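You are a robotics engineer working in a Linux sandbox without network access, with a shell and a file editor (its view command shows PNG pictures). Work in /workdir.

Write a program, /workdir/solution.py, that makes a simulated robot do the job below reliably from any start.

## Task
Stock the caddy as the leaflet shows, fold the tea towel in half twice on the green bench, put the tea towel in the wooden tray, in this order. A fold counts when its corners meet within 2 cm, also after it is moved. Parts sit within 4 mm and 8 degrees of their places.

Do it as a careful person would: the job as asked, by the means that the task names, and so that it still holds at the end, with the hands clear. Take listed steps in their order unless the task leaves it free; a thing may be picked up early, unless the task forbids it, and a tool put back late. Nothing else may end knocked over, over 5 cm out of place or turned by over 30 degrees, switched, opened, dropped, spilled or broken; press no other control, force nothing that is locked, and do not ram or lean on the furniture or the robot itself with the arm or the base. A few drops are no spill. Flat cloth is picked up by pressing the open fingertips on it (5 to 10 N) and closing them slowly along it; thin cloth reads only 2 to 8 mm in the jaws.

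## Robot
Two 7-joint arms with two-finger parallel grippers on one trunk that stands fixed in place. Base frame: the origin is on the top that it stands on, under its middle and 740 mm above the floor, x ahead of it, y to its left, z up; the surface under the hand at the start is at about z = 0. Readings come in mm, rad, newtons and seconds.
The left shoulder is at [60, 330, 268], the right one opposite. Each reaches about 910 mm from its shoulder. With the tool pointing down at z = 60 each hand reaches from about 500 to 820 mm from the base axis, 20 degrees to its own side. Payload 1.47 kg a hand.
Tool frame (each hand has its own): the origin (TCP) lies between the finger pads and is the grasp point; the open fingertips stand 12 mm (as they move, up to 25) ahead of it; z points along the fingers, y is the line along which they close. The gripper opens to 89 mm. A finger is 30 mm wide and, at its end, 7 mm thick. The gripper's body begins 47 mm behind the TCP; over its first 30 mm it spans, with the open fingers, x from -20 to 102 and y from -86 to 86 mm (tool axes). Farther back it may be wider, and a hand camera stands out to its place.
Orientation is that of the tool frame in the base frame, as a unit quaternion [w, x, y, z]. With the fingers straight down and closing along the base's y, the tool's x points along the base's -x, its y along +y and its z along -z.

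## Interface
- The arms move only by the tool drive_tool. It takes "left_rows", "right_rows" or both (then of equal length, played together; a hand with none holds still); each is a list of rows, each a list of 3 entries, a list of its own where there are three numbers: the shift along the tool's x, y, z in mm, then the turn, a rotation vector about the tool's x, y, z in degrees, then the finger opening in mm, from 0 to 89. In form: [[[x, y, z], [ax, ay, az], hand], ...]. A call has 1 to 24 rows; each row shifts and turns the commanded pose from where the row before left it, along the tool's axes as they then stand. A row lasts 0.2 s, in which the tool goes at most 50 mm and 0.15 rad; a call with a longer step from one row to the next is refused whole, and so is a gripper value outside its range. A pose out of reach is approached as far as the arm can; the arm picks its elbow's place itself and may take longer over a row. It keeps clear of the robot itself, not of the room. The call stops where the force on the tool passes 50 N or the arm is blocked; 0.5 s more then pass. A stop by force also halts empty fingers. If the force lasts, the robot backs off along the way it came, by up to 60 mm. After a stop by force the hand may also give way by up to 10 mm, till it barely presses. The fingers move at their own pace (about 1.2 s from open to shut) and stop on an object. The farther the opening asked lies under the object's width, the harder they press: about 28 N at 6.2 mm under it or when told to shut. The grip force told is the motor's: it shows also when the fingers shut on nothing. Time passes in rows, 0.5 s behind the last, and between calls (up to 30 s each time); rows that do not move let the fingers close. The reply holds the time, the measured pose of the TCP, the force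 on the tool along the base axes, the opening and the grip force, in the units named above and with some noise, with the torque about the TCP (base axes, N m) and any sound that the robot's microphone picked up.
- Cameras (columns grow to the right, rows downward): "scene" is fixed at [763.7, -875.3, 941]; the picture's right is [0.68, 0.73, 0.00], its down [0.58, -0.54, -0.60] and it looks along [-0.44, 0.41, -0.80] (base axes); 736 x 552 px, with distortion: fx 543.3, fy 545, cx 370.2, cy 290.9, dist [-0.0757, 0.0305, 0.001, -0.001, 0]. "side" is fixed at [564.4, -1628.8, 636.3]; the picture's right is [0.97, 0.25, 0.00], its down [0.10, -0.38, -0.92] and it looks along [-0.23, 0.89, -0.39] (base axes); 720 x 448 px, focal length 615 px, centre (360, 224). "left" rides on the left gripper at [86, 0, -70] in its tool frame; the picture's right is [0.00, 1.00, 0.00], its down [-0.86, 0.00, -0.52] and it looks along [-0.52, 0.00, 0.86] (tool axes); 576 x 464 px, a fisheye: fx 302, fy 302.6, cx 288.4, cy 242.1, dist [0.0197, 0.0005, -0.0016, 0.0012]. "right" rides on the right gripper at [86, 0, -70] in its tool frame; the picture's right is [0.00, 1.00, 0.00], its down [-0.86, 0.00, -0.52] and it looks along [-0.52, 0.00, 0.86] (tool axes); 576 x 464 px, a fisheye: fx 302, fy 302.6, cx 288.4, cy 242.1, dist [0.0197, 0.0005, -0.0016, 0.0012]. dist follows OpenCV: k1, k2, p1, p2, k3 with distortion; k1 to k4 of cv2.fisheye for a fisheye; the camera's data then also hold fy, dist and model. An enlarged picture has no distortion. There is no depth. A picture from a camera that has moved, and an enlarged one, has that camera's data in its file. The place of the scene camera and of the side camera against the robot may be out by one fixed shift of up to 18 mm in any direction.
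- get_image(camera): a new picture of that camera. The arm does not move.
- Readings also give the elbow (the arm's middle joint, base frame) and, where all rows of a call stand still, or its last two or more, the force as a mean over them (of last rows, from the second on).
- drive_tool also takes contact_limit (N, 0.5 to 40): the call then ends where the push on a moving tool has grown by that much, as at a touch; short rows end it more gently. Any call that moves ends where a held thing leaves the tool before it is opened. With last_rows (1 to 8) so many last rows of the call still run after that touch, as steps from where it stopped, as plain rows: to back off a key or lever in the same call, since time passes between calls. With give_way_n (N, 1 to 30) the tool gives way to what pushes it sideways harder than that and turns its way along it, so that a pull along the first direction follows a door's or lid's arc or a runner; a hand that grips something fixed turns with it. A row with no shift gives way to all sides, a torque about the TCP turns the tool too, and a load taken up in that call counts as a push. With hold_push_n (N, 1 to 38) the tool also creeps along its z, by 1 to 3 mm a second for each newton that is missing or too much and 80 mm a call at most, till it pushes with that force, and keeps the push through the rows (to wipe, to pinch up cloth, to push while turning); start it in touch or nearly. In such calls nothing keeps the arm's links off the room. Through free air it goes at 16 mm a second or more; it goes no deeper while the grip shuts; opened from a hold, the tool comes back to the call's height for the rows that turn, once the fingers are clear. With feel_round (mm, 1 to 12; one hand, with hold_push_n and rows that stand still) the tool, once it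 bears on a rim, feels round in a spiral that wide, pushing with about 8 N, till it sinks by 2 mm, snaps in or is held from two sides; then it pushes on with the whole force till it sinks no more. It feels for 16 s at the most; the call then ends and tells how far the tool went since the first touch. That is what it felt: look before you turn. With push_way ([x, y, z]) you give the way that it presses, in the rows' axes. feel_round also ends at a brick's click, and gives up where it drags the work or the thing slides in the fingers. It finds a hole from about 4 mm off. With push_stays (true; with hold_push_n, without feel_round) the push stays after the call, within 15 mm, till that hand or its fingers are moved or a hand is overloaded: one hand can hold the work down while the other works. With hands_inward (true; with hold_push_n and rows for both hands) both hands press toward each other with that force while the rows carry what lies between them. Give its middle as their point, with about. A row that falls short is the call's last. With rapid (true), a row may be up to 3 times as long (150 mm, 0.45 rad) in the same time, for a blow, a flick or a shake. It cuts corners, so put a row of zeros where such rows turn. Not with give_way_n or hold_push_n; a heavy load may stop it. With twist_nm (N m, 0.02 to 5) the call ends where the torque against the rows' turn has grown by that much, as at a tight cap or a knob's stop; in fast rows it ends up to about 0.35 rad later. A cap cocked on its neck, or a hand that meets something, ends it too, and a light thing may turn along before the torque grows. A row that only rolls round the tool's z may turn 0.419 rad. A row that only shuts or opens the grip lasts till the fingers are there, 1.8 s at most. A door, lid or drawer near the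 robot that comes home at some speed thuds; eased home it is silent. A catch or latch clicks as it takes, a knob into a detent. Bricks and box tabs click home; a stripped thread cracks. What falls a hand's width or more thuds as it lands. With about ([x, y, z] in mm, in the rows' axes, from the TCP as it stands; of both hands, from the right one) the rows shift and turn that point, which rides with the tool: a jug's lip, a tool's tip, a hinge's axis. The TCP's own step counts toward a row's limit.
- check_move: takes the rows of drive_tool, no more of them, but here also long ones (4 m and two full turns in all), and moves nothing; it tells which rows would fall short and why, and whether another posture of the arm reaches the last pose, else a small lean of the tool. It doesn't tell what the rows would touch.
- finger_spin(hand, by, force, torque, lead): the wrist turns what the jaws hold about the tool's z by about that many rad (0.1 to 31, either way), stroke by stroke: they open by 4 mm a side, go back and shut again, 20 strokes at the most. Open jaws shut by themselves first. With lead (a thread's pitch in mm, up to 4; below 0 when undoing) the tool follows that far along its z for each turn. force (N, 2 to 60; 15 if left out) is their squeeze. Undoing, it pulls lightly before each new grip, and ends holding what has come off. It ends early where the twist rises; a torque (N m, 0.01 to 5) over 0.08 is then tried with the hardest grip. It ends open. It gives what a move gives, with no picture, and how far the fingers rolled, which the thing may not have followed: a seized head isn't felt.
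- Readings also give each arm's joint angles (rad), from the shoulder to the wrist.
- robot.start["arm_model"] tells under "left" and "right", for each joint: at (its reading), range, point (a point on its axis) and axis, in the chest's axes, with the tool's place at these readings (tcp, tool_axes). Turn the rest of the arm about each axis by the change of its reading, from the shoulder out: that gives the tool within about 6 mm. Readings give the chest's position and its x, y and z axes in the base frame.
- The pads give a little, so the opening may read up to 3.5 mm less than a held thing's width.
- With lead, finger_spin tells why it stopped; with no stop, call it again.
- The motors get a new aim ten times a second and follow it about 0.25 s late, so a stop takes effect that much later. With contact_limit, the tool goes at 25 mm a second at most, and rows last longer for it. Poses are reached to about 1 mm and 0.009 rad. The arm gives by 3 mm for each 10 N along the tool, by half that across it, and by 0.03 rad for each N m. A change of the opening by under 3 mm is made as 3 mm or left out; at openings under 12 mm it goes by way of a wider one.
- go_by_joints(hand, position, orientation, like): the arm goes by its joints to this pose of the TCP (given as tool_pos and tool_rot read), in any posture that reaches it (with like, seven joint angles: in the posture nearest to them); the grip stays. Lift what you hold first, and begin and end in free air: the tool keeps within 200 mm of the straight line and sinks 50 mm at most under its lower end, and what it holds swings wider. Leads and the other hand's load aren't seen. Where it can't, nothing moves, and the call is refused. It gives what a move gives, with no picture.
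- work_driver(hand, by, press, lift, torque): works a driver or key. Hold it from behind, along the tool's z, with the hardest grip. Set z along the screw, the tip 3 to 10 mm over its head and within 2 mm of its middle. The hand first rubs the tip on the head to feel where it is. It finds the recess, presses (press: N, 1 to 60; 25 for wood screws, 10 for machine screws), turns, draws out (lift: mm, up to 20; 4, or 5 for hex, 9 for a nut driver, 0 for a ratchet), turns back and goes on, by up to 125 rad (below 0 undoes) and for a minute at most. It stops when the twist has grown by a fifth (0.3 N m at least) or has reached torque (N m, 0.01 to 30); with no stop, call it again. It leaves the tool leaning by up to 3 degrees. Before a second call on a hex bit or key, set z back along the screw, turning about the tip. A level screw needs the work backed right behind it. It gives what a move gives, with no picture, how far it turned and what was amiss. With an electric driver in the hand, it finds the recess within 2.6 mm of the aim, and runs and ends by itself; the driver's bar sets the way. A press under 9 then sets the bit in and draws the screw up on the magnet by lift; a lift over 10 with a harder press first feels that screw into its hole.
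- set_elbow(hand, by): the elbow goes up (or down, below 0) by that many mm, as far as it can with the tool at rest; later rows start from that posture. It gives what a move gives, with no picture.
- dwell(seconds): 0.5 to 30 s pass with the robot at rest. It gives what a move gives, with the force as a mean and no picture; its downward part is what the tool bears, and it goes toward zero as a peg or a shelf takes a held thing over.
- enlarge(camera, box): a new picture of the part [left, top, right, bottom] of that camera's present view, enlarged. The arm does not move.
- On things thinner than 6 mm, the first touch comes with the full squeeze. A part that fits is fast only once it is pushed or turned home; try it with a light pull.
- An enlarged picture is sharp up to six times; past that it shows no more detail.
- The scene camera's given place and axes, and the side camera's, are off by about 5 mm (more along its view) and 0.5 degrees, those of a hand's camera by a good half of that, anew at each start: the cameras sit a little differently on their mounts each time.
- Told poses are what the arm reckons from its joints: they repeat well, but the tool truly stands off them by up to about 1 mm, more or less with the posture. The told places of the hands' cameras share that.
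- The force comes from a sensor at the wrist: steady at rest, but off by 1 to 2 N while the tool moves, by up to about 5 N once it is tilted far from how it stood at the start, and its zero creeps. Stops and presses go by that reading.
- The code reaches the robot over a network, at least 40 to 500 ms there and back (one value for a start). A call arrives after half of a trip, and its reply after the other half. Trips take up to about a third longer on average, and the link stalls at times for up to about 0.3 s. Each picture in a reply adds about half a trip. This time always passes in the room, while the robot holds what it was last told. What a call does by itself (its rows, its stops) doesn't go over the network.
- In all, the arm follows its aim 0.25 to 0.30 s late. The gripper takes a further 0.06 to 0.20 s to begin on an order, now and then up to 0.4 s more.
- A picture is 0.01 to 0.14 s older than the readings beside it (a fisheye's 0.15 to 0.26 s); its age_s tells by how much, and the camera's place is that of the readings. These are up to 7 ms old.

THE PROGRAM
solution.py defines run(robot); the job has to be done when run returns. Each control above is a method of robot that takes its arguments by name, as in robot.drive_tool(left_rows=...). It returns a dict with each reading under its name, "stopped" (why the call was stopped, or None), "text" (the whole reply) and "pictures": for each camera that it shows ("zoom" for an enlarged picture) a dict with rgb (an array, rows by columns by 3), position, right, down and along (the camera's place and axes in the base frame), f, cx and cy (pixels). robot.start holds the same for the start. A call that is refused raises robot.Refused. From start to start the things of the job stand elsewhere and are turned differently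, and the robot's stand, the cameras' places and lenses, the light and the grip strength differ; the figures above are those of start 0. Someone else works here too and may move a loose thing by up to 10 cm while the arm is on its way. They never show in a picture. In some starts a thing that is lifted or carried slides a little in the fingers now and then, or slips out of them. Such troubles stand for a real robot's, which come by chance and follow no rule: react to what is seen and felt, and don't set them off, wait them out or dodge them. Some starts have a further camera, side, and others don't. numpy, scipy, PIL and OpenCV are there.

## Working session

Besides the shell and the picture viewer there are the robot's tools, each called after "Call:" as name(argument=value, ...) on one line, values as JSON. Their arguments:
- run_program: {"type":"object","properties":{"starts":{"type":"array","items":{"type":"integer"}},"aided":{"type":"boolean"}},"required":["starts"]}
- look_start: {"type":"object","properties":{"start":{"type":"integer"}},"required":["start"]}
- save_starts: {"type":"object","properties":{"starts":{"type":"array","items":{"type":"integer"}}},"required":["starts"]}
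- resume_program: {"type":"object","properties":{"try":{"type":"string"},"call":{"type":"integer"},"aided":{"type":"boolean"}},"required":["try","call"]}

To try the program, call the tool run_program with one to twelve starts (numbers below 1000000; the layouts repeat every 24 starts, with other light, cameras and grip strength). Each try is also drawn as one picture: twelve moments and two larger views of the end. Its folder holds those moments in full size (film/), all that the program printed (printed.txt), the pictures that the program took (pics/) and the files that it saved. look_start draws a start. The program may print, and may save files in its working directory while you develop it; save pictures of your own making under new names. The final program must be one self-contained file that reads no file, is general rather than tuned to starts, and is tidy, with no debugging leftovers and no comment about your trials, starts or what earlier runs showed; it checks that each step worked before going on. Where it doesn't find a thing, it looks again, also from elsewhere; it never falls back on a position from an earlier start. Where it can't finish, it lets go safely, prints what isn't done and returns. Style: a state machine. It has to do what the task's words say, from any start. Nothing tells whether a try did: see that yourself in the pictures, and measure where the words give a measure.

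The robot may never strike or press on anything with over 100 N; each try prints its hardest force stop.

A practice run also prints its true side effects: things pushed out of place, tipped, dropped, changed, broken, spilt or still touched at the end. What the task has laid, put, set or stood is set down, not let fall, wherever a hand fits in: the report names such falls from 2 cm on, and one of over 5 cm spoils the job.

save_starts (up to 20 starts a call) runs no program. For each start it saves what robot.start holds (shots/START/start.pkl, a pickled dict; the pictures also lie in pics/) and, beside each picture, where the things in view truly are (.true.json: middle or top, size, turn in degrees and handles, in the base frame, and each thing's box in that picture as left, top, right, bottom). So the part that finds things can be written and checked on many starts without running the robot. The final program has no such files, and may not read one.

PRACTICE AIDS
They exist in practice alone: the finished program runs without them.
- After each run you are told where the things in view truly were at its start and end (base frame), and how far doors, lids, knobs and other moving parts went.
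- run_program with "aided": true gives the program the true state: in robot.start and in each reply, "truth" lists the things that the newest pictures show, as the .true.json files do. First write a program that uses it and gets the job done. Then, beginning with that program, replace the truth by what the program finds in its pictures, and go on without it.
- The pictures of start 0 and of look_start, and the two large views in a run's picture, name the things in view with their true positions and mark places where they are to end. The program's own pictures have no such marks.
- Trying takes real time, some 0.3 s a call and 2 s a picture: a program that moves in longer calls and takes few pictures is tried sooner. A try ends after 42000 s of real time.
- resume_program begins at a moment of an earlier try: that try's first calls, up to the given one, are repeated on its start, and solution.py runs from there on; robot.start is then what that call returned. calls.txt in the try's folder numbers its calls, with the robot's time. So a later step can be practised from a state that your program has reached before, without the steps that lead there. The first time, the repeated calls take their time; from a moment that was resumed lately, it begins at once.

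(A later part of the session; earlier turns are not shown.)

```bash
cd /workdir && cat src/p8_fold.py
```

```text
# ---------------------------------------------------------------------------- folding the towel

ELBOW_UP_JOINTS = (-0.9, 0.0, 0.1, 1.7, -0.1, 1.5, -0.8)
PINCH_JOINTS = (0.42, -0.6, -0.8, 2.78, -0.55, 0.93, -1.48)     # the elbow is clear of the wall
TOWEL_LOOKOUTS = [Pose(vec(x, y, 330), hanging(0)) for x, y in ((400, -280), (440, -170), (400, -420), (420, 0))]
PINCH_OPENING = 50.0
PINCH_BIAS = 1.5            # off the middle line, since the upper layer takes the inner bend
OVERHANG = 27.0             # of an end over the bench's edge, so that a finger gets under it
BITE = 22.0                 # how much of such an end the fingers take
INSETS = {"strip": 70.0, "packet": 70.0}
SCOOP_LEAN = 42.0
CLOTH_GAPS = (0.9, 10.0)    # what the shut jaws read with cloth in them

# The two hands swing the hanging towel through a quarter turn along this bow, on which both arms
# reach: x, y and angle of the line between their fingertips, and each wrist's lean.
BOW = ((430, -275, -16, 0, 0), (470, -230, -34, 4, 0), (480, -185, -52, 10, 8), (455, -150, -70, 16, 18),
       (395, -170, -86, 22, 26))
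# Then they lay it down on a curve that keeps it taut, so that no edge is tucked under: how far
# they have yet to go and how high they are, as shares of the towel's half, and each wrist's lean.
LAYING = ((1.06, 1.03, 22, 28), (0.9, 0.88, 22, 28), (0.72, 0.8, 22, 27), (0.55, 0.71, 21, 25), (0.35, 0.56, 20, 22),
          (0.2, 0.41, 18, 20), (0.09, 0.25, 17, 18), (0, 0.085, 16, 16))


def pair(station, span, opening):
    """Both tools' poses at a station: (x, y, angle, left lean, right lean, z) of their fingertips."""
    x, y, angle, *leans, z = station
    return {hand: fingertips_at(vec(x, y, z) + sign * span / 2 * heading(angle + 90),
                                hanging(angle + 90, lean, angle + 180), opening)
            for hand, sign, lean in zip(HANDS, (1, -1), leans)}


def scoop(frame, x, z, lean, opening=0.0):
    """The tool pose, closing along a frame's x, that has the outer fingertip at this x and z."""
    axes = frame.R @ hanging(-90, lean, 0)
    return fingertips_at(frame.outer(vec(x, 0, z)) + opening / 2 * axes[:, 1], axes, opening)


class Folding(Stage):
    """The first fold is draped from both hands so that one end of the strip juts over the bench's
    edge. There one hand can take all layers between its fingers, for the second fold and again
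    for the way into the tray."""

    def __init__(self, stocking):
        super().__init__(stocking.arms, stocking.eyes, stocking.kinematics)
        self.fixtures = stocking.obstacles()
        self.edge = self.tray = self.towel = self.open_size = self.station = None
        self.line = None        # a frame on the bench's edge; the hand works along its x
        self.folds, self.bite = 0, BITE

    def obstacles(self):
        return self.fixtures

    @property
    def span(self):
        """How far apart the two hands pinch."""
        return 0.745 * self.open_size[0]

    def count_folds(self, towel):
        """How often a towel of this outline is folded, corner on corner; None if it is none such."""
        for folds, shares in enumerate(((1, 1), (1, 0.5), (0.5, 0.5))):
            excess = towel.size - self.open_size * shares
            if -25 < excess.min() and excess.max() < 25:
                return folds
        return None

    def is_in_tray(self, towel):
        return (np.abs(self.tray.inner(towel.points)[:, :2]) < vec(*TRAY_SIZE) / 2 + 3).all()

    def look_at_towel(self):
        towel = find_towel([self.eyes.look()], self.edge, 2)
        if towel is None:
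            raise Trouble("the towel is no longer to be seen")
        return towel

    def check_hold(self, *hands):
        for hand in hands:
            if not CLOTH_GAPS[0] < self.arms.gap(hand) < CLOTH_GAPS[1]:
                raise Trouble(f"the towel is not in the {hand} hand's fingers")

    def move_both(self, stations, step, opening=0.0):
        ways = {hand: [] for hand in HANDS}
        for start, end in zip([self.station, *stations], stations):
            first, last = pair(start, self.span, opening), pair(end, self.span, opening)
            count = max(rows_needed(first[hand], last[hand], step, 0.08) for hand in HANDS)
            for station in np.linspace(start, end, count + 1)[1:]:
                for hand, pose in pair(station, self.span, opening).items():
                    ways[hand].append(pose)
        self.station = stations[-1]
        self.arms.follow(ways)

    def grip_overhang(self, inset, opening):
        """Gets one finger under the end that juts over the bench's edge, and shuts the fingers."""
        towel = self.towel
        point, along = towel.pose.outer(vec(0, inset - towel.size[1] / 2, 0)), towel.pose.R[:, 0]
        self.line = line = Pose(point - along * self.edge.inner(point)[0] / (along @ self.edge.R[:, 0]), towel.pose.R)
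        corner = towel.farthest(line, 1, -0.5)
        if not 12 < corner[0] < 60:
            raise Trouble("the towel's end does not jut over the bench's edge as it has to")
        if not self.travel(scoop(line, corner[0] + 16, 110, 10, opening), opening):
            raise Trouble("there is no way to the towel's end")
        self.arms.move(HAND, scoop(line, corner[0] + 16, 50, SCOOP_LEAN, opening), step=30)
        jut, aside, _ = self.look_at_towel().farthest(line, 1, -0.5)
        if length((jut, aside) - corner[:2]) > 25:
            raise Trouble("the towel is no longer where it was seen")
        self.arms.move(HAND, scoop(line, jut + 6, -22, SCOOP_LEAN, opening), step=25)
        x = max(jut - BITE - 3, 6)
        short = self.arms.feel(HAND, scoop(line, x, -23, SCOOP_LEAN, opening), 5, 6)
        x += short + 4 if short > 2.5 else 0
        self.arms.move(HAND, *[scoop(line, x, z, SCOOP_LEAN, opening) for z in (-20, 12)], step=7)
        openings = np.r_[np.linspace(opening, 0, 8)[1:], 0, 0, 0]
        self.arms.follow({HAND: [scoop(line, x, 12, SCOOP_LEAN, gap) for gap in openings]}, openings)
        self.check_hold(HAND)
        self.bite = jut - x

    def slip_off(self, opening, aside):
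        """Opens the fingers a little and draws them off the cloth along their length."""
        here = self.arms.pose(HAND)
        self.arms.follow({HAND: [here] * 3}, np.linspace(0, opening, 4)[1:])
        self.arms.move(HAND, here.backed(45).moved(aside), step=10)
        self.arms.move(HAND, self.arms.pose(HAND).raised(70))

    # ---- states

    def begin(self):
        if self.travel(HOME):
            self.arms.take_posture(HAND, ELBOW_UP_JOINTS)
        return self.look_over

    def look_over(self):
        """Sees how far the towel has come, and goes on from there."""
        lookouts, problem = TOWEL_LOOKOUTS[min(self.folds, 1):], "there is no way to a lookout"
        for views in self.look_round(lookouts):
            self.edge = find_front_edge(views) or self.edge
            self.tray = self.edge and find_tray(views, self.edge) or self.tray
            self.towel = self.tray and find_towel(views, self.edge, 2 + 2 * self.folds)
            if not self.towel or len(self.towel.points) * CELL ** 2 < 0.8 * self.towel.size.prod():
                problem = "the towel is not seen to lie flat" if self.tray else "the tray is not to be seen"
                continue
            if self.open_size is None:
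                self.open_size = 2 * (self.towel.corners * CORNERS).mean(0)
            if self.count_folds(self.towel) is None:
                problem = "the towel's corners do not meet"
                continue
            self.folds = self.count_folds(self.towel)
            return (self.pinch, self.pull_out, None if self.is_in_tray(self.towel) else self.lift_out)[self.folds]
        raise Trouble(problem)

    def pinch(self):
        """Pinches the open towel up with both hands, on the line of the first fold."""
        towel = self.towel
        right, left = towel.middle_at(-self.span / 2), towel.middle_at(self.span / 2)
        angle = angle_of(left - right) - 90

        def station(z):
            return vec(*((left + right) / 2 + PINCH_BIAS * heading(angle))[:2], angle, 0, 0, z)

        self.station = station(110) + (35, 0, 0, 0, 0, 0)
        high = pair(self.station, self.span, PINCH_OPENING)
        if not self.travel(high[HAND], PINCH_OPENING):
            raise Trouble("there is no way to the towel")
        self.arms.take_posture(HAND, PINCH_JOINTS, 0.1)
        self.arms.move("left", high["left"].moved(vec(80, 60, 70)), high["left"], opening=PINCH_OPENING)
        seen = self.look_at_towel()
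        if max(length(seen.farthest(towel.pose, -1, y) - towel.farthest(towel.pose, -1, y)) for y in (-1, 1)) > 15:
            raise Trouble("the towel is no longer where it was seen")
        self.move_both([station(40), station(10)], 30, PINCH_OPENING)
        self.move_both([station(1)], 5, PINCH_OPENING)
        openings = np.r_[[PINCH_OPENING] * 2, np.linspace(PINCH_OPENING, 0, 9), 0, 0, 0, 0]
        self.arms.play({hand: [self.arms.pose(hand).backed(fingertip(gap) - fingertip(PINCH_OPENING))
                               for gap in openings] for hand in HANDS}, openings, hold_push_n=8)
        self.arms.follow({hand: [self.arms.pose(hand).raised(height) for height in (7, 14)] for hand in HANDS})
        self.check_hold(*HANDS)
        self.station = station(14)
        return self.drape

    def drape(self):
        """Lifts the towel till its halves hang together, and lays them down beside the tray."""
        half = self.open_size[1] / 2
        y = min(self.tray.outer(at_height(CORNERS * TRAY_SIZE / 2, 0))[:, 1].min() - 36, -120)
        x = self.edge.outer(vec(OVERHANG + 2 - self.open_size[0] / 2, y - half / 2, 0))[0]
        turn = angle_of(self.edge.R[:, 0]) - 90
        lift = [self.station + (8, 0, 0, 0, 0, 41), vec(*(self.station[:3] + BOW[0][:3]) / 2, 0, 0, half - 28)]
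        laying = [vec(x, y - way * half, turn, *leans, height * half) for way, height, *leans in LAYING]
        self.move_both(lift + [vec(*point, half + 4) for point in BOW] + laying[:1], 22)
        self.check_hold(*HANDS)
        self.move_both(laying[1:], 12)
        openings = (8, 16, 24)
        self.arms.follow({hand: [pair(self.station, self.span, gap)[hand] for gap in openings] for hand in HANDS},
                         openings)
        self.move_both([self.station + (0, 18, 0, 0, 0, 58), self.station + (60, 10, 0, -8, -8, 98)], 35, 24)
        self.arms.move("left", LEFT_AT_REST)
        self.folds = 1
        return self.look_over

    def pull_out(self):
        """Takes the strip's far end and draws it out, till the second fold will jut out in turn."""
        self.grip_overhang(INSETS["strip"], 72)
        strip = self.open_size[0]
        near = OVERHANG + 10 - strip / 2
        far = near + strip - self.bite - 47
        self.arms.move(HAND, *[scoop(self.line, *point) for point in (
            (38, 35, 30), (far - 50, 75, 14), (far - 8, 98, 5), (far, 98, 5))], step=16)
        self.arms.move(HAND, *[scoop(self.line, near + share * strip, height * strip, lean) for share, height, lean in (
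            (0.68, 0.365, 0), (0.49, 0.415, -6), (0.31, 0.345, -10))], step=18)
        self.check_hold(HAND)
        return self.fold_back

    def fold_back(self):
        """Lays the corners that are held on the other two."""
        x, y, _ = self.look_at_towel().farthest(self.line, -1, -1) + (0, INSETS["strip"], 0)
        if np.hypot(x - OVERHANG + self.open_size[0] / 2, y) > 60:
            raise Trouble("the towel's other end is not where it should be")
        end = Pose(self.line.outer(vec(x + self.bite - 3, y, 0)), self.line.R)
        self.arms.move(HAND, *[scoop(end, out, z, -15) for out, z in ((48, 75), (10, 30), (0, 12))], step=12)
        self.slip_off(16, -8 * end.R[:, 0])
        self.folds = 2
        return self.look_over

    def lift_out(self):
        """Takes the folded towel by its fold, and lifts it till it hangs."""
        self.grip_overhang(INSETS["packet"], 82)
        packet = self.open_size[0] / 2
        self.arms.move(HAND, *[scoop(self.line, *point) for point in (
            (-3, 55, 30), (-50, 0.7 * packet, 15), (-100, packet + 3, 5), (-130, packet + 23, 0))], step=20)
        return self.lay_in_tray

    def lay_in_tray(self):
        packet, aside = self.open_size[0] / 2, vec(0, INSETS["packet"] - self.towel.size[1] / 2, 0)
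        line = self.tray.moved(self.tray.R @ aside)
        self.arms.move(HAND, scoop(line, -20, packet + 23, 8), scoop(line, -88, packet + 18, 12), step=20)
        self.check_hold(HAND)
        tray = find_tray([self.eyes.look()], self.edge)
        if tray is None:
            raise Trouble("the tray is no longer to be seen")
        if length(tray.p - self.tray.p) > 10:
            self.tray = tray
            return self.lay_in_tray
        self.arms.move(HAND, *[scoop(line, *point) for point in (
            (-108, packet - 7, 14), (-38, 0.63 * packet, 22), (38, 57, SCOOP_LEAN), (62, 42, SCOOP_LEAN))], step=12)
        self.slip_off(22, 5 * line.R[:, 0])
        return self.look_over

    def recover(self):
        """Lowers what is still held onto the bench, lets go of it and gets the hands clear."""
        shut = [hand for hand in HANDS if self.arms.gap(hand) < CLOTH_GAPS[1]]
        for hand in shut:
            here = self.arms.pose(hand)
            inward = min(0.0, -20 - self.edge.inner(here.p)[0]) * self.edge.R[:, 0]
            if here.p[2] > 70:
                self.arms.move(hand, here.moved(inward), step=20)
                self.arms.feel(hand, here.moved(inward).raised(50 - here.p[2]), 5, 6)
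            self.arms.grip(hand, 30)
        for hand in HANDS:
            here = self.arms.pose(hand)
            if here.p[2] < 120:
                self.arms.move(hand, here.backed(45), here.backed(45).raised(100), step=20)
        self.arms.move("left", LEFT_AT_REST)
        here = self.arms.pose(HAND)
        self.arms.move(HAND, here.moved(vec(max(0.0, 450 - here.p[0]), 0, max(0.0, 200 - here.p[2]))))
        return self.begin
```

```bash
cd /workdir && for k in 0 1 2 3 4 5 6 7 8 9 10 11; do echo "== s$k"; grep -E '^##|TOWEL' runs/022_start$k/log.txt | cut -c1-170 | head -40; done
```

```text
== s0
## variant {'INSETS': {'strip': 70.0, 'packet': 70.0}}
     TOWEL begin [[449, -121, 1], [166, -119, 1], [157, -482, 1], [440, -485, 1]] d01 283 d23 283 max 464 top 3.0 [300.0, -306.0, 1.0]
## PRINT pinch: there is no way to the towel
     TOWEL pinch [[449, -122, 1], [166, -119, 1], [157, -483, 1], [441, -485, 1]] d01 283 d23 284 max 464 top 2.0 [300.0, -307.0, 1.0]
     TOWEL pinch [[429, -121, 1], [190, -122, 1], [182, -485, 1], [423, -485, 1]] d01 239 d23 241 max 440 top 20.0 [303.0, -308.0, 2.0]
     TOWEL pinch [[430, -121, 1], [187, -120, 1], [179, -482, 1], [423, -484, 1]] d01 243 d23 244 max 440 top 30.0 [302.0, -306.0, 4.0]
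     TOWEL pinch [[430, -121, 1], [187, -120, 1], [179, -482, 1], [422, -484, 1]] d01 243 d23 243 max 440 top 31.0 [302.0, -306.0, 4.0]
     TOWEL drape [[615, -76, 23], [607, -76, 23], [343, -313, 21], [348, -320, 21]] d01 8 d23 9 max 362 top 163.0 [476.0, -203.0, 89.0]
     TOWEL drape [[553, -278, 26], [545, -265, 22], [191, -279, 21], [198, -283, 22]] d01 16 d23 8 max 362 top 161.0 [366.0, -275.0, 90.0]
     TOWEL drape [[553, -281, 26], [546, -280, 22], [189, -277, 22], [194, -289, 24]] d01 8 d23 13 max 364 top 161.0 [366.0, -277.0, 90.0]
     TOWEL drape [[548, -243, -15], [545, -237, -16], [189, -241, 1], [190, -247, 3]] d01 7 d23 6 max 359 top 29.0 [366.0, -177.0, 4.0]
     TOWEL drape [[546, -243, -18], [544, -237, -18], [189, -241, 1], [190, -247, 3]] d01 6 d23 6 max 358 top 19.0 [366.0, -176.0, 2.0]
     TOWEL drape [[546, -243, -18], [544, -237, -18], [189, -241, 1], [190, -246, 3]] d01 6 d23 5 max 358 top 15.0 [366.0, -176.0, 2.0]
     TOWEL pull_out [[543, -242, -19], [542, -235, -18], [189, -241, 1], [190, -246, 3]] d01 7 d23 5 max 355 top 15.0 [365.0, -176.0, 2.0]
     TOWEL pull_out [[549, -243, 20], [546, -236, 16], [189, -241, 1], [190, -246, 3]] d01 9 d23 5 max 361 top 26.0 [365.0, -176.0, 3.0]
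     TOWEL pull_out [[545, -243, 22], [544, -235, 17], [189, -241, 1], [190, -246, 3]] d01 9 d23 5 max 357 top 25.0 [365.0, -176.0, 3.0]
     TOWEL pull_out [[670, -243, 117], [671, -235, 112], [363, -237, 1], [367, -243, 3]] d01 9 d23 7 max 328 top 117.0 [534.0, -172.0, 23.0]
     TOWEL pull_out [[481, -246, 143], [486, -237, 141], [363, -237, 1], [367, -243, 3]] d01 10 d23 7 max 186 top 143.0 [479.0, -173.0, 30.0]
     TOWEL pull_out [[482, -246, 143], [485, -237, 141], [363, -237, 1], [367, -243, 3]] d01 10 d23 7 max 186 top 143.0 [479.0, -173.0, 30.0]
     TOWEL fold_back [[368, -238, 25], [373, -231, 22], [364, -237, 1], [367, -242, 3]] d01 9 d23 6 max 24 top 32.0 [453.0, -172.0, 4.0]
     TOWEL fold_back [[361, -238, 14], [370, -233, 12], [364, -237, 1], [367, -243, 3]] d01 10 d23 7 max 14 top 27.0 [452.0, -172.0, 4.0]
     TOWEL fold_back [[359, -239, 4], [369, -235, 6], [364, -237, 1], [367, -242, 3]] d01 11 d23 6 max 11 top 22.0 [452.0, -172.0, 4.0]
## PRINT look_over: the towel's corners do not meet
## PRINT look_over: the towel's corners do not meet
## PRINT look_over: the towel is not seen to lie flat
## PRINT look_over: the towel's corners do not meet
## PRINT look_over: the towel is not seen to lie flat
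## PRINT look_over: the towel is not seen to lie flat
## PRINT Not done: the tea towel is not in the tray.
## END
== s1
## variant {'PINCH_BIAS': -1.0, 'INSETS': {'strip': 70.0, 'packet': 70.0}}
     TOWEL begin [[449, -121, 1], [166, -119, 1], [157, -482, 1], [441, -484, 1]] d01 283 d23 284 max 464 top 3.0 [300.0, -306.0, 1.0]
## PRINT pinch: there is no way to the towel
## PRINT pinch: there is no way to the towel
## PRINT pinch: there is no way to the towel
     TOWEL pinch [[429, -121, 1], [189, -121, 1], [180, -483, 1], [421, -485, 1]] d01 240 d23 241 max 439 top 20.0 [301.0, -307.0, 2.0]
     TOWEL pinch [[427, -119, 1], [184, -120, 1], [177, -482, 1], [421, -483, 1]] d01 243 d23 244 max 441 top 30.0 [299.0, -306.0, 4.0]
     TOWEL drape [[601, -80, 24], [593, -82, 23], [347, -339, 21], [353, -345, 20]] d01 8 d23 9 max 363 top 163.0 [470.0, -217.0, 89.0]
     TOWEL drape [[549, -277, 26], [546, -272, 24], [188, -265, 21], [192, -278, 21]] d01 6 d23 14 max 361 top 164.0 [362.0, -276.0, 90.0]
     TOWEL drape [[549, -272, 26], [544, -266, 23], [188, -262, 21], [192, -273, 21]] d01 8 d23 12 max 361 top 163.0 [362.0, -273.0, 90.0]
     TOWEL drape [[546, -242, -7], [544, -236, -8], [183, -237, 1], [184, -243, 2]] d01 6 d23 6 max 363 top 28.0 [361.0, -174.0, 4.0]
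     TOWEL drape [[546, -242, -7], [544, -236, -8], [183, -237, 1], [185, -243, 2]] d01 6 d23 6 max 363 top 21.0 [361.0, -173.0, 2.0]
     TOWEL drape [[546, -241, -7], [544, -236, -8], [183, -237, 1], [185, -242, 2]] d01 5 d23 5 max 363 top 14.0 [361.0, -173.0, 2.0]
     TOWEL pull_out [[546, -241, 14], [544, -235, 12], [183, -237, 1], [185, -242, 2]] d01 7 d23 5 max 363 top 20.0 [361.0, -173.0, 3.0]
     TOWEL pull_out [[545, -240, 18], [546, -233, 10], [185, -237, 1], [187, -242, 2]] d01 11 d23 5 max 361 top 21.0 [362.0, -173.0, 3.0]
     TOWEL pull_out [[673, -243, 112], [676, -236, 109], [370, -239, 1], [372, -245, 2]] d01 8 d23 6 max 325 top 112.0 [539.0, -173.0, 22.0]
     TOWEL pull_out [[472, -240, 137], [489, -235, 137], [370, -240, 1], [372, -245, 2]] d01 18 d23 5 max 181 top 137.0 [483.0, -173.0, 27.0]
     TOWEL pull_out [[466, -238, 136], [485, -235, 137], [370, -240, 1], [372, -245, 2]] d01 19 d23 5 max 178 top 137.0 [482.0, -173.0, 27.0]
     TOWEL fold_back [[467, -239, 136], [488, -236, 137], [370, -240, 1], [372, -245, 2]] d01 21 d23 5 max 180 top 137.0 [482.0, -173.0, 27.0]
     TOWEL fold_back [[381, -246, 19], [385, -239, 18], [369, -240, 1], [371, -245, 2]] d01 8 d23 5 max 23 top 21.0 [460.0, -175.0, 3.0]
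     TOWEL fold_back [[377, -246, 10], [382, -240, 10], [369, -240, 1], [371, -245, 2]] d01 8 d23 5 max 16 top 19.0 [460.0, -175.0, 3.0]
     TOWEL fold_back [[376, -247, 4], [382, -241, 6], [369, -240, 1], [371, -245, 2]] d01 9 d23 5 max 14 top 14.0 [460.0, -174.0, 2.0]
     TOWEL lift_out [[378, -244, 4], [388, -239, 6], [369, -240, 1], [371, -245, 2]] d01 11 d23 5 max 20 top 34.0 [462.0, -175.0, 6.0]
     TOWEL lift_out [[395, -241, 48], [388, -239, 60], [397, -232, 33], [396, -238, 36]] d01 14 d23 7 max 29 top 227.0 [392.0, -176.0, 134.0]
     TOWEL lay_in_tray [[218, -54, 44], [216, -53, 58], [220, -46, 29], [221, -54, 33]] d01 14 d23 9 max 30 top 223.0 [225.0, 9.0, 131.0]
     TOWEL lay_in_tray [[227, -54, 44], [226, -52, 57], [232, -44, 28], [232, -53, 33]] d01 13 d23 10 max 31 top 223.0 [229.0, 9.0, 131.0]
     TOWEL lay_in_tray [[222, -54, 44], [221, -53, 57], [224, -45, 29], [225, -54, 33]] d01 13 d23 10 max 29 top 223.0 [227.0, 9.0, 131.0]
     TOWEL lay_in_tray [[227, -60, 45], [225, -58, 58], [229, -50, 30], [230, -60, 34]] d01 13 d23 11 max 29 top 224.0 [235.0, 4.0, 131.0]
     TOWEL lay_in_tray [[234, -59, 44], [233, -58, 58], [237, -49, 29], [238, -59, 34]] d01 14 d23 11 max 31 top 223.0 [237.0, 4.0, 131.0]
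     TOWEL lay_in_tray [[235, -60, 44], [235, -58, 58], [238, -50, 29], [238, -61, 34]] d01 14 d23 12 max 30 top 224.0 [238.0, 4.0, 131.0]
     TOWEL lay_in_tray [[241, -47, 9], [252, -43, 11], [238, -52, 6], [234, -55, 8]] d01 12 d23 5 max 22 top 64.0 [331.0, 8.0, 19.0]
     TOWEL lay_in_tray [[242, -48, 9], [253, -43, 11], [238, -52, 6], [234, -55, 8]] d01 12 d23 5 max 23 top 23.0 [334.0, 9.0, 9.0]
## END
== s2
## variant {'LAYING': ((0.89, 1.03, 22, 28), (0.85, 0.86, 22, 28), (0.41, 0.5, 20, 22), (0, 0.085, 16, 16)), 'INSETS': {'strip': 70.0, 'packet': 70.0}}
     TOWEL begin [[449, -121, 1], [166, -119, 1], [157, -482, 1], [440, -485, 1]] d01 283 d23 283 max 464 top 3.0 [300.0, -306.0, 1.0]
## PRINT pinch: there is no way to the towel
## PRINT pinch: there is no way to the towel
     TOWEL pinch [[428, -121, 1], [190, -122, 1], [181, -484, 1], [421, -485, 1]] d01 238 d23 240 max 439 top 19.0 [302.0, -307.0, 2.0]
     TOWEL pinch [[431, -120, 1], [187, -120, 1], [179, -482, 1], [422, -484, 1]] d01 244 d23 243 max 441 top 30.0 [302.0, -306.0, 4.0]
     TOWEL drape [[604, -78, 21], [599, -82, 21], [344, -328, 23], [348, -333, 22]] d01 6 d23 6 max 361 top 163.0 [473.0, -213.0, 88.0]
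     TOWEL drape [[552, -259, 24], [547, -248, 20], [192, -259, 21], [199, -265, 22]] d01 13 d23 9 max 360 top 160.0 [366.0, -253.0, 89.0]
     TOWEL drape [[552, -255, 24], [545, -241, 20], [191, -252, 21], [198, -262, 22]] d01 16 d23 12 max 361 top 160.0 [365.0, -252.0, 89.0]
     TOWEL drape [[549, -240, -12], [545, -237, -12], [191, -238, 1], [189, -243, 3]] d01 5 d23 6 max 360 top 28.0 [365.0, -174.0, 4.0]
     TOWEL drape [[548, -240, -14], [544, -236, -13], [191, -238, 1], [190, -243, 3]] d01 6 d23 5 max 358 top 22.0 [365.0, -173.0, 2.0]
     TOWEL drape [[547, -240, -14], [544, -236, -14], [191, -238, 1], [190, -242, 3]] d01 5 d23 5 max 357 top 13.0 [365.0, -173.0, 2.0]
     TOWEL pull_out [[546, -239, -16], [542, -235, -15], [191, -238, 1], [189, -242, 3]] d01 6 d23 5 max 358 top 13.0 [365.0, -173.0, 2.0]
     TOWEL pull_out [[550, -238, 20], [547, -233, 11], [191, -238, 1], [189, -242, 3]] d01 11 d23 5 max 361 top 24.0 [365.0, -173.0, 3.0]
     TOWEL pull_out [[548, -238, 22], [546, -234, 16], [191, -238, 1], [190, -242, 3]] d01 7 d23 5 max 359 top 26.0 [365.0, -172.0, 3.0]
     TOWEL pull_out [[675, -239, 121], [680, -233, 115], [380, -239, 1], [381, -243, 3]] d01 10 d23 5 max 321 top 121.0 [546.0, -171.0, 24.0]
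     TOWEL pull_out [[473, -239, 144], [482, -235, 141], [380, -239, 1], [381, -243, 3]] d01 10 d23 5 max 173 top 144.0 [488.0, -171.0, 31.0]
     TOWEL pull_out [[475, -240, 144], [483, -235, 141], [380, -239, 1], [381, -243, 3]] d01 10 d23 5 max 174 top 144.0 [487.0, -171.0, 30.0]
     TOWEL fold_back [[472, -239, 143], [479, -235, 140], [380, -239, 1], [381, -243, 3]] d01 9 d23 5 max 171 top 143.0 [487.0, -171.0, 30.0]
     TOWEL fold_back [[386, -242, 28], [391, -237, 24], [381, -239, 1], [381, -243, 3]] d01 8 d23 4 max 28 top 28.0 [465.0, -172.0, 2.0]
     TOWEL fold_back [[378, -241, 17], [387, -238, 14], [381, -239, 1], [381, -243, 3]] d01 10 d23 4 max 16 top 20.0 [466.0, -172.0, 2.0]
     TOWEL fold_back [[376, -242, 4], [386, -239, 6], [381, -239, 1], [381, -243, 3]] d01 11 d23 4 max 11 top 12.0 [465.0, -172.0, 1.0]
     TOWEL lift_out [[382, -239, 4], [392, -236, 6], [383, -238, 1], [383, -242, 3]] d01 11 d23 4 max 11 top 29.0 [469.0, -171.0, 5.0]
## PRINT lift_out: the towel is not in the right hand's fingers
     TOWEL recover [[487, -239, 3], [496, -235, 6], [484, -238, 1], [488, -242, 2]] d01 10 d23 6 max 13 top 132.0 [535.0, -170.0, 56.0]
## PRINT recover: the right hand fell short of its aim
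     TOWEL recover [[505, -238, 4], [514, -234, 6], [500, -239, 1], [506, -241, 2]] d01 10 d23 6 max 16 top 143.0 [539.0, -170.0, 64.0]
## PRINT recover: the right hand fell short of its aim
     TOWEL recover [[558, -224, -6], [555, -223, 8], [556, -222, -39], [567, -228, -9]] d01 14 d23 33 max 47 top 162.0 [548.0, -169.0, 78.0]
## PRINT recover: the right hand fell short of its aim
     TOWEL recover [[547, -228, -5], [546, -226, 9], [558, -223, -40], [558, -232, -9]] d01 14 d23 32 max 51 top 162.0 [547.0, -169.0, 78.0]
     TOWEL recover [[546, -228, 4], [545, -226, 18], [561, -224, -32], [558, -231, 0]] d01 14 d23 33 max 53 top 171.0 [546.0, -170.0, 87.0]
## PRINT recover: the right hand fell short of its aim
     TOWEL recover [[547, -228, 4], [546, -225, 18], [562, -224, -32], [562, -231, 0]] d01 14 d23 33 max 53 top 171.0 [546.0, -170.0, 87.0]
     TOWEL recover [[545, -229, 13], [544, -227, 27], [559, -224, -22], [556, -232, 9]] d01 14 d23 32 max 51 top 180.0 [545.0, -171.0, 96.0]
## PRINT recover: the right hand fell short of its aim
## PRINT Not done: the tea towel is not in the tray.
## END
== s3
## variant {'INSETS': {'strip': 48.0, 'packet': 70.0}}
     TOWEL begin [[449, -121, 1], [166, -119, 1], [157, -482, 1], [440, -485, 1]] d01 283 d23 283 max 464 top 3.0 [300.0, -306.0, 1.0]
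     TOWEL pinch [[429, -122, 1], [190, -121, 1], [180, -484, 1], [421, -485, 1]] d01 239 d23 241 max 439 top 19.0 [302.0, -307.0, 2.0]
     TOWEL pinch [[430, -120, 1], [186, -120, 1], [178, -482, 1], [421, -483, 1]] d01 244 d23 243 max 441 top 30.0 [301.0, -306.0, 4.0]
     TOWEL drape [[619, -78, 25], [604, -72, 24], [345, -319, 22], [350, -319, 22]] d01 16 d23 5 max 365 top 164.0 [477.0, -202.0, 90.0]
     TOWEL drape [[553, -284, 26], [546, -268, 22], [189, -273, 22], [196, -285, 23]] d01 18 d23 14 max 364 top 161.0 [366.0, -276.0, 90.0]
     TOWEL drape [[553, -288, 28], [546, -268, 23], [190, -276, 21], [194, -283, 24]] d01 22 d23 9 max 363 top 163.0 [366.0, -276.0, 91.0]
     TOWEL drape [[551, -243, -12], [546, -236, -16], [190, -238, 1], [190, -246, 3]] d01 9 d23 8 max 361 top 29.0 [366.0, -176.0, 4.0]
     TOWEL drape [[546, -243, -19], [544, -235, -18], [190, -238, 1], [190, -246, 3]] d01 8 d23 8 max 357 top 18.0 [366.0, -175.0, 2.0]
     TOWEL pull_out [[532, -243, -20], [530, -234, -20], [190, -238, 1], [190, -245, 3]] d01 9 d23 7 max 343 top 18.0 [366.0, -175.0, 2.0]
     TOWEL pull_out [[535, -246, 27], [534, -234, 16], [190, -238, 1], [190, -246, 3]] d01 16 d23 8 max 346 top 28.0 [365.0, -175.0, 4.0]
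     TOWEL pull_out [[546, -241, 32], [543, -232, 28], [190, -238, 1], [193, -246, 3]] d01 10 d23 9 max 357 top 32.0 [367.0, -174.0, 3.0]
     TOWEL pull_out [[671, -240, 125], [672, -231, 122], [378, -245, 1], [382, -254, 3]] d01 10 d23 10 max 318 top 125.0 [545.0, -177.0, 24.0]
     TOWEL pull_out [[481, -243, 153], [484, -233, 150], [378, -245, 1], [382, -254, 3]] d01 11 d23 10 max 184 top 153.0 [484.0, -179.0, 30.0]
     TOWEL pull_out [[481, -243, 153], [484, -234, 150], [378, -245, 1], [382, -254, 3]] d01 10 d23 10 max 184 top 153.0 [483.0, -179.0, 30.0]
     TOWEL fold_back [[480, -243, 152], [484, -233, 149], [378, -245, 1], [382, -254, 3]] d01 11 d23 10 max 182 top 152.0 [483.0, -179.0, 30.0]
     TOWEL fold_back [[392, -253, 37], [397, -243, 35], [375, -243, 1], [379, -252, 3]] d01 11 d23 10 max 41 top 37.0 [461.0, -182.0, 4.0]
     TOWEL fold_back [[380, -255, 28], [388, -246, 30], [375, -243, 1], [379, -252, 3]] d01 12 d23 10 max 32 top 31.0 [462.0, -182.0, 3.0]
     TOWEL fold_back [[369, -255, 3], [376, -247, 5], [375, -243, 1], [379, -252, 2]] d01 11 d23 10 max 14 top 25.0 [461.0, -182.0, 3.0]
     TOWEL lift_out [[369, -254, 3], [376, -247, 5], [375, -243, 1], [379, -251, 2]] d01 10 d23 9 max 13 top 25.0 [460.0, -182.0, 3.0]
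     TOWEL lift_out [[369, -255, 3], [376, -247, 5], [375, -243, 1], [379, -252, 2]] d01 11 d23 10 max 14 top 35.0 [459.0, -182.0, 8.0]
     TOWEL lift_out [[372, -245, 3], [382, -239, 5], [380, -235, 1], [383, -243, 2]] d01 12 d23 9 max 13 top 27.0 [468.0, -179.0, 6.0]
     TOWEL lift_out [[380, -243, 45], [379, -238, 58], [389, -233, 51], [385, -241, 55]] d01 14 d23 10 max 15 top 227.0 [390.0, -184.0, 144.0]
     TOWEL lay_in_tray [[200, -58, 43], [200, -53, 56], [210, -47, 47], [206, -54, 52]] d01 14 d23 9 max 15 top 221.0 [224.0, 1.0, 140.0]
     TOWEL lay_in_tray [[217, -59, 42], [216, -53, 56], [231, -51, 47], [222, -56, 52]] d01 15 d23 11 max 18 top 221.0 [230.0, 1.0, 140.0]
< truncated lines 131-278 >
... [[608, -79, 23], [589, -72, 22], [358, -344, 22], [367, -351, 21]] d01 20 d23 11 max 364 top 163.0 [475.0, -213.0, 89.0]
     TOWEL drape [[556, -254, 27], [547, -230, 23], [192, -251, 22], [198, -261, 24]] d01 26 d23 12 max 364 top 162.0 [369.0, -252.0, 91.0]
     TOWEL drape [[555, -257, 27], [550, -256, 23], [192, -255, 22], [194, -266, 25]] d01 6 d23 12 max 363 top 162.0 [368.0, -254.0, 91.0]
     TOWEL drape [[550, -244, -12], [545, -238, -16], [192, -239, 1], [190, -244, 3]] d01 9 d23 6 max 360 top 28.0 [367.0, -176.0, 4.0]
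     TOWEL drape [[545, -245, -19], [543, -238, -19], [192, -239, 1], [190, -244, 3]] d01 7 d23 6 max 356 top 19.0 [367.0, -175.0, 2.0]
     TOWEL drape [[545, -245, -19], [543, -238, -19], [192, -239, 1], [190, -243, 3]] d01 7 d23 5 max 356 top 16.0 [367.0, -175.0, 2.0]
     TOWEL pull_out [[541, -245, -21], [539, -236, -20], [192, -239, 1], [190, -243, 3]] d01 9 d23 5 max 352 top 16.0 [367.0, -175.0, 2.0]
     TOWEL pull_out [[551, -244, 15], [547, -236, 11], [192, -239, 1], [190, -243, 3]] d01 10 d23 5 max 361 top 24.0 [367.0, -175.0, 3.0]
     TOWEL pull_out [[549, -244, 19], [546, -236, 14], [192, -239, 1], [190, -243, 3]] d01 10 d23 5 max 359 top 24.0 [366.0, -175.0, 3.0]
     TOWEL pull_out [[674, -248, 116], [675, -239, 111], [366, -235, 1], [369, -240, 3]] d01 10 d23 6 max 329 top 116.0 [536.0, -173.0, 24.0]
     TOWEL pull_out [[464, -242, 139], [473, -234, 135], [367, -235, 1], [369, -240, 3]] d01 13 d23 6 max 171 top 140.0 [482.0, -172.0, 30.0]
     TOWEL pull_out [[467, -243, 139], [475, -234, 135], [367, -235, 1], [369, -240, 3]] d01 13 d23 6 max 172 top 140.0 [482.0, -172.0, 29.0]
     TOWEL fold_back [[464, -242, 138], [473, -234, 135], [367, -235, 1], [369, -240, 3]] d01 12 d23 6 max 171 top 139.0 [482.0, -172.0, 29.0]
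     TOWEL fold_back [[369, -241, 22], [376, -232, 19], [366, -235, 1], [369, -241, 3]] d01 12 d23 7 max 22 top 22.0 [455.0, -172.0, 4.0]
     TOWEL fold_back [[365, -241, 13], [373, -233, 12], [366, -235, 1], [369, -241, 3]] d01 11 d23 7 max 13 top 24.0 [455.0, -172.0, 4.0]
     TOWEL fold_back [[364, -242, 3], [372, -235, 5], [366, -235, 1], [369, -241, 2]] d01 11 d23 7 max 11 top 23.0 [455.0, -172.0, 3.0]
## PRINT look_over: the towel's corners do not meet
     TOWEL lift_out [[368, -242, 3], [376, -235, 5], [370, -236, 1], [372, -241, 2]] d01 11 d23 5 max 11 top 36.0 [458.0, -172.0, 6.0]
## PRINT lift_out: the towel is not in the right hand's fingers
     TOWEL recover [[511, -244, 3], [519, -237, 7], [513, -239, 1], [515, -244, 2]] d01 11 d23 5 max 11 top 162.0 [543.0, -173.0, 75.0]
## PRINT recover: the right hand fell short of its aim
     TOWEL recover [[552, -238, -7], [550, -230, 7], [558, -244, -7], [553, -244, -4]] d01 16 d23 6 max 21 top 172.0 [549.0, -173.0, 84.0]
## PRINT recover: the right hand fell short of its aim
     TOWEL recover [[543, -238, -7], [541, -231, 7], [548, -246, -7], [545, -247, -3]] d01 16 d23 5 max 22 top 173.0 [548.0, -174.0, 83.0]
     TOWEL recover [[544, -237, 2], [541, -231, 16], [549, -245, 2], [547, -247, 5]] d01 16 d23 4 max 21 top 182.0 [547.0, -174.0, 92.0]
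## PRINT recover: the right hand fell short of its aim
## PRINT Not done: the tea towel is not in the tray.
## END
== s9
## variant {'INSETS': {'strip': 48.0, 'packet': 48.0}}
     TOWEL begin [[449, -121, 1], [166, -119, 1], [157, -482, 1], [440, -485, 1]] d01 283 d23 283 max 464 top 3.0 [300.0, -306.0, 1.0]
     TOWEL pinch [[429, -122, 1], [190, -121, 1], [181, -484, 1], [421, -485, 1]] d01 239 d23 240 max 439 top 19.0 [302.0, -308.0, 2.0]
     TOWEL pinch [[431, -121, 1], [187, -120, 1], [178, -481, 1], [420, -484, 1]] d01 244 d23 242 max 440 top 30.0 [301.0, -306.0, 4.0]
     TOWEL drape [[619, -79, 23], [599, -72, 21], [347, -322, 20], [357, -332, 20]] d01 21 d23 14 max 365 top 161.0 [478.0, -205.0, 88.0]
     TOWEL drape [[553, -278, 24], [547, -273, 20], [191, -280, 19], [197, -290, 20]] d01 9 d23 12 max 362 top 160.0 [366.0, -278.0, 88.0]
     TOWEL drape [[553, -281, 24], [544, -262, 20], [191, -278, 19], [196, -284, 20]] d01 21 d23 8 max 362 top 159.0 [366.0, -275.0, 88.0]
     TOWEL drape [[547, -246, -16], [545, -238, -15], [190, -239, 1], [189, -246, 3]] d01 8 d23 7 max 359 top 27.0 [366.0, -177.0, 4.0]
     TOWEL drape [[545, -246, -19], [543, -238, -19], [190, -239, 1], [190, -246, 3]] d01 8 d23 7 max 356 top 18.0 [366.0, -176.0, 2.0]
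     TOWEL drape [[545, -246, -19], [543, -238, -18], [190, -239, 1], [189, -245, 3]] d01 8 d23 6 max 357 top 17.0 [366.0, -176.0, 2.0]
     TOWEL pull_out [[532, -247, -17], [531, -237, -18], [190, -239, 1], [189, -245, 3]] d01 10 d23 6 max 344 top 18.0 [366.0, -176.0, 2.0]
     TOWEL pull_out [[545, -246, 29], [541, -236, 26], [190, -239, 1], [189, -245, 3]] d01 11 d23 6 max 357 top 30.0 [366.0, -176.0, 4.0]
     TOWEL pull_out [[544, -246, 30], [541, -236, 26], [190, -239, 1], [190, -245, 3]] d01 11 d23 6 max 355 top 30.0 [366.0, -176.0, 3.0]
     TOWEL pull_out [[669, -247, 124], [671, -237, 121], [376, -251, 1], [379, -259, 3]] d01 11 d23 9 max 319 top 124.0 [544.0, -184.0, 23.0]
     TOWEL pull_out [[480, -246, 149], [483, -236, 147], [376, -251, 1], [379, -259, 3]] d01 11 d23 9 max 182 top 149.0 [484.0, -184.0, 29.0]
     TOWEL pull_out [[480, -246, 149], [483, -236, 146], [376, -251, 1], [379, -259, 3]] d01 11 d23 9 max 181 top 149.0 [484.0, -185.0, 28.0]
     TOWEL fold_back [[480, -247, 149], [483, -236, 146], [376, -251, 1], [379, -259, 3]] d01 12 d23 9 max 181 top 149.0 [484.0, -185.0, 28.0]
     TOWEL fold_back [[384, -255, 35], [390, -245, 33], [371, -248, 1], [374, -256, 3]] d01 12 d23 9 max 37 top 35.0 [459.0, -188.0, 4.0]
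     TOWEL fold_back [[374, -255, 29], [382, -246, 30], [372, -248, 1], [375, -256, 3]] d01 12 d23 9 max 31 top 30.0 [460.0, -188.0, 4.0]
     TOWEL fold_back [[362, -254, 2], [371, -246, 5], [372, -248, 1], [375, -256, 2]] d01 12 d23 9 max 13 top 29.0 [459.0, -188.0, 4.0]
     TOWEL lift_out [[362, -254, 2], [371, -246, 5], [372, -248, 1], [374, -256, 2]] d01 12 d23 8 max 12 top 29.0 [459.0, -188.0, 4.0]
     TOWEL lift_out [[367, -254, 3], [376, -245, 5], [372, -248, 1], [375, -256, 2]] d01 13 d23 9 max 13 top 34.0 [461.0, -188.0, 7.0]
     TOWEL lift_out [[376, -261, 47], [377, -247, 57], [384, -275, 55], [375, -278, 57]] d01 17 d23 10 max 31 top 232.0 [390.0, -195.0, 134.0]
     TOWEL lay_in_tray [[218, -65, 44], [215, -51, 54], [250, -78, 52], [243, -79, 52]] d01 17 d23 7 max 44 top 227.0 [232.0, -1.0, 130.0]
     TOWEL lay_in_tray [[221, -66, 45], [215, -52, 54], [254, -80, 53], [246, -81, 53]] d01 18 d23 8 max 48 top 227.0 [235.0, -2.0, 130.0]
     TOWEL lay_in_tray [[220, -66, 44], [216, -52, 54], [247, -83, 53], [240, -84, 53]] d01 18 d23 7 max 44 top 227.0 [233.0, -2.0, 130.0]
     TOWEL lay_in_tray [[243, -67, 11], [247, -58, 26], [250, -79, 10], [246, -60, 11]] d01 18 d23 19 max 27 top 62.0 [325.0, -1.0, 22.0]
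     TOWEL lay_in_tray [[243, -67, 10], [247, -58, 27], [249, -79, 9], [246, -60, 11]] d01 20 d23 19 max 28 top 52.0 [325.0, -1.0, 18.0]
     TOWEL lay_in_tray [[243, -67, 10], [246, -58, 25], [249, -79, 9], [246, -60, 11]] d01 18 d23 19 max 27 top 31.0 [327.0, -2.0, 14.0]
## END
== s10
## variant {'PINCH_BIAS': -1.0, 'INSETS': {'strip': 48.0, 'packet': 48.0}}
     TOWEL begin [[449, -121, 1], [166, -119, 1], [157, -482, 1], [440, -485, 1]] d01 283 d23 283 max 464 top 3.0 [300.0, -306.0, 1.0]
## PRINT pinch: there is no way to the towel
     TOWEL pinch [[449, -121, 1], [166, -119, 1], [158, -482, 1], [440, -485, 1]] d01 283 d23 282 max 464 top 3.0 [300.0, -306.0, 1.0]
     TOWEL pinch [[427, -121, 1], [188, -122, 1], [178, -484, 1], [420, -485, 1]] d01 239 d23 242 max 440 top 20.0 [300.0, -307.0, 2.0]
     TOWEL pinch [[428, -121, 1], [184, -120, 1], [174, -482, 1], [418, -485, 1]] d01 244 d23 244 max 441 top 30.0 [298.0, -306.0, 4.0]
     TOWEL drape [[602, -74, 23], [588, -71, 22], [348, -332, 23], [354, -336, 23]] d01 14 d23 7 max 362 top 164.0 [475.0, -213.0, 90.0]
     TOWEL drape [[554, -283, 26], [548, -274, 22], [195, -287, 23], [196, -291, 24]] d01 12 d23 4 max 359 top 161.0 [367.0, -280.0, 91.0]
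     TOWEL drape [[553, -281, 26], [545, -266, 21], [194, -282, 22], [196, -286, 24]] d01 18 d23 5 max 359 top 161.0 [367.0, -276.0, 90.0]
     TOWEL drape [[549, -243, -12], [544, -242, -12], [188, -238, 1], [189, -245, 3]] d01 5 d23 7 max 361 top 29.0 [365.0, -177.0, 4.0]
     TOWEL drape [[548, -243, -13], [544, -242, -13], [188, -238, 1], [189, -245, 3]] d01 4 d23 7 max 360 top 20.0 [365.0, -176.0, 2.0]
     TOWEL drape [[546, -243, -15], [543, -242, -14], [188, -238, 1], [189, -244, 3]] d01 3 d23 6 max 358 top 16.0 [365.0, -175.0, 2.0]
     TOWEL pull_out [[531, -242, -18], [529, -240, -18], [188, -238, 1], [189, -244, 3]] d01 3 d23 6 max 344 top 16.0 [365.0, -175.0, 2.0]
     TOWEL pull_out [[544, -240, 31], [539, -240, 24], [188, -238, 1], [189, -244, 3]] d01 9 d23 6 max 357 top 31.0 [365.0, -175.0, 3.0]
     TOWEL pull_out [[543, -240, 32], [542, -238, 22], [188, -238, 1], [191, -245, 3]] d01 10 d23 8 max 356 top 32.0 [365.0, -175.0, 3.0]
     TOWEL pull_out [[668, -242, 124], [673, -240, 116], [368, -251, 1], [373, -259, 3]] d01 10 d23 10 max 326 top 124.0 [538.0, -184.0, 23.0]
     TOWEL pull_out [[481, -239, 152], [491, -237, 146], [368, -251, 1], [373, -259, 3]] d01 12 d23 10 max 191 top 152.0 [481.0, -183.0, 29.0]
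     TOWEL pull_out [[481, -239, 151], [491, -237, 146], [368, -251, 1], [373, -259, 3]] d01 11 d23 10 max 191 top 151.0 [481.0, -183.0, 29.0]
     TOWEL fold_back [[383, -251, 37], [396, -248, 34], [367, -250, 1], [372, -258, 3]] d01 14 d23 10 max 44 top 37.0 [455.0, -187.0, 5.0]
     TOWEL fold_back [[376, -252, 33], [380, -251, 26], [367, -250, 1], [372, -258, 3]] d01 8 d23 10 max 33 top 35.0 [455.0, -187.0, 5.0]
     TOWEL fold_back [[359, -251, 5], [373, -252, 6], [367, -250, 1], [372, -258, 3]] d01 14 d23 10 max 15 top 29.0 [455.0, -187.0, 4.0]
     TOWEL lift_out [[359, -251, 5], [372, -252, 6], [367, -250, 1], [372, -258, 3]] d01 13 d23 10 max 15 top 29.0 [455.0, -187.0, 4.0]
     TOWEL lift_out [[365, -253, 5], [380, -254, 6], [375, -254, 1], [378, -261, 3]] d01 15 d23 8 max 15 top 31.0 [459.0, -188.0, 7.0]
     TOWEL lift_out [[389, -267, 40], [380, -246, 54], [423, -262, 52], [409, -269, 53]] d01 27 d23 16 max 46 top 228.0 [391.0, -198.0, 132.0]
     TOWEL lay_in_tray [[228, -69, 36], [215, -46, 50], [257, -66, 47], [238, -74, 48]] d01 30 d23 21 max 47 top 222.0 [231.0, -2.0, 127.0]
     TOWEL lay_in_tray [[228, -69, 36], [215, -46, 50], [264, -60, 46], [249, -67, 47]] d01 30 d23 17 max 51 top 222.0 [230.0, -1.0, 127.0]
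     TOWEL lay_in_tray [[225, -69, 36], [213, -45, 51], [259, -62, 47], [243, -70, 48]] d01 31 d23 18 max 49 top 223.0 [229.0, -1.0, 128.0]
     TOWEL lay_in_tray [[233, -79, 6], [242, -57, 10], [256, -79, 6], [245, -75, 8]] d01 24 d23 12 max 26 top 62.0 [322.0, -2.0, 19.0]
     TOWEL lay_in_tray [[233, -79, 6], [242, -58, 10], [256, -79, 6], [245, -75, 8]] d01 23 d23 12 max 26 top 54.0 [322.0, -2.0, 15.0]
     TOWEL lay_in_tray [[233, -79, 6], [242, -58, 10], [255, -79, 6], [245, -75, 8]] d01 23 d23 11 max 25 top 38.0 [324.0, -1.0, 10.0]
## END
== s11
## variant {'LAYING': ((0.89, 1.03, 22, 28), (0.85, 0.86, 22, 28), (0.41, 0.5, 20, 22), (0, 0.085, 16, 16)), 'INSETS': {'strip': 48.0, 'packet': 48.0}}
     TOWEL begin [[449, -121, 1], [166, -119, 1], [157, -482, 1], [440, -485, 1]] d01 283 d23 283 max 464 top 3.0 [300.0, -306.0, 1.0]
## PRINT pinch: there is no way to the towel
     TOWEL pinch [[427, -121, 1], [188, -122, 1], [179, -484, 1], [420, -484, 1]] d01 239 d23 241 max 440 top 20.0 [300.0, -307.0, 2.0]
     TOWEL pinch [[429, -121, 1], [186, -119, 1], [177, -482, 1], [419, -484, 1]] d01 243 d23 242 max 440 top 32.0 [300.0, -306.0, 4.0]
     TOWEL drape [[601, -79, 22], [591, -81, 21], [357, -343, 19], [358, -347, 20]] d01 10 d23 4 max 362 top 162.0 [471.0, -215.0, 89.0]
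     TOWEL drape [[548, -254, 25], [544, -247, 22], [190, -248, 18], [194, -254, 19]] d01 9 d23 7 max 358 top 162.0 [361.0, -251.0, 89.0]
     TOWEL drape [[549, -246, 26], [543, -237, 22], [189, -248, 18], [194, -251, 19]] d01 12 d23 6 max 360 top 162.0 [361.0, -249.0, 89.0]
     TOWEL drape [[546, -247, -5], [540, -243, -5], [185, -238, 1], [184, -244, 3]] d01 7 d23 6 max 362 top 28.0 [360.0, -176.0, 4.0]
     TOWEL drape [[546, -247, -5], [540, -242, -5], [185, -238, 1], [184, -244, 3]] d01 8 d23 6 max 362 top 18.0 [360.0, -176.0, 2.0]
     TOWEL drape [[546, -246, -5], [540, -242, -5], [185, -238, 1], [184, -243, 3]] d01 7 d23 5 max 362 top 15.0 [360.0, -175.0, 2.0]
     TOWEL pull_out [[540, -245, -10], [537, -241, -9], [185, -238, 1], [184, -243, 3]] d01 5 d23 5 max 356 top 16.0 [360.0, -175.0, 2.0]
     TOWEL pull_out [[537, -244, 31], [534, -240, 25], [185, -238, 1], [184, -243, 3]] d01 8 d23 5 max 354 top 31.0 [360.0, -175.0, 3.0]
     TOWEL pull_out [[539, -243, 31], [536, -238, 25], [185, -238, 1], [186, -244, 3]] d01 8 d23 6 max 355 top 31.0 [361.0, -175.0, 3.0]
     TOWEL pull_out [[667, -245, 125], [668, -240, 119], [369, -255, 1], [373, -262, 3]] d01 8 d23 8 max 323 top 125.0 [537.0, -186.0, 23.0]
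     TOWEL pull_out [[477, -242, 149], [481, -237, 144], [369, -255, 1], [373, -262, 3]] d01 8 d23 8 max 184 top 149.0 [479.0, -186.0, 28.0]
     TOWEL fold_back [[379, -254, 36], [384, -249, 32], [369, -255, 1], [372, -262, 3]] d01 8 d23 8 max 36 top 36.0 [455.0, -190.0, 5.0]
     TOWEL fold_back [[370, -256, 31], [376, -252, 25], [369, -255, 1], [372, -262, 3]] d01 9 d23 8 max 30 top 31.0 [454.0, -190.0, 5.0]
     TOWEL fold_back [[358, -255, 3], [369, -252, 6], [369, -255, 1], [372, -262, 3]] d01 12 d23 8 max 16 top 28.0 [454.0, -190.0, 4.0]
     TOWEL lift_out [[357, -255, 3], [369, -252, 6], [369, -255, 1], [372, -262, 3]] d01 13 d23 8 max 17 top 28.0 [454.0, -190.0, 5.0]
     TOWEL lift_out [[360, -257, 4], [372, -253, 6], [370, -256, 1], [374, -263, 3]] d01 13 d23 8 max 15 top 30.0 [455.0, -191.0, 6.0]
     TOWEL lift_out [[392, -270, 39], [387, -264, 52], [394, -260, 46], [393, -268, 50]] d01 15 d23 9 max 15 top 226.0 [384.0, -196.0, 130.0]
     TOWEL lay_in_tray [[220, -68, 36], [215, -61, 50], [224, -57, 42], [222, -66, 47]] d01 16 d23 10 max 16 top 222.0 [227.0, 5.0, 127.0]
     TOWEL lay_in_tray [[228, -69, 36], [220, -62, 50], [229, -58, 42], [229, -66, 47]] d01 18 d23 9 max 18 top 222.0 [230.0, 5.0, 127.0]
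     TOWEL lay_in_tray [[227, -68, 36], [221, -61, 49], [231, -56, 41], [230, -64, 46]] d01 16 d23 9 max 16 top 222.0 [228.0, 5.0, 127.0]
     TOWEL lay_in_tray [[247, -75, 9], [244, -74, 24], [241, -58, 6], [239, -65, 8]] d01 15 d23 8 max 24 top 58.0 [319.0, 1.0, 18.0]
     TOWEL lay_in_tray [[245, -75, 8], [242, -74, 24], [241, -58, 6], [239, -65, 8]] d01 16 d23 8 max 24 top 50.0 [320.0, 1.0, 13.0]
     TOWEL lay_in_tray [[245, -75, 9], [242, -74, 24], [241, -58, 6], [238, -64, 8]] d01 15 d23 7 max 24 top 28.0 [322.0, 0.0, 10.0]
## END
```

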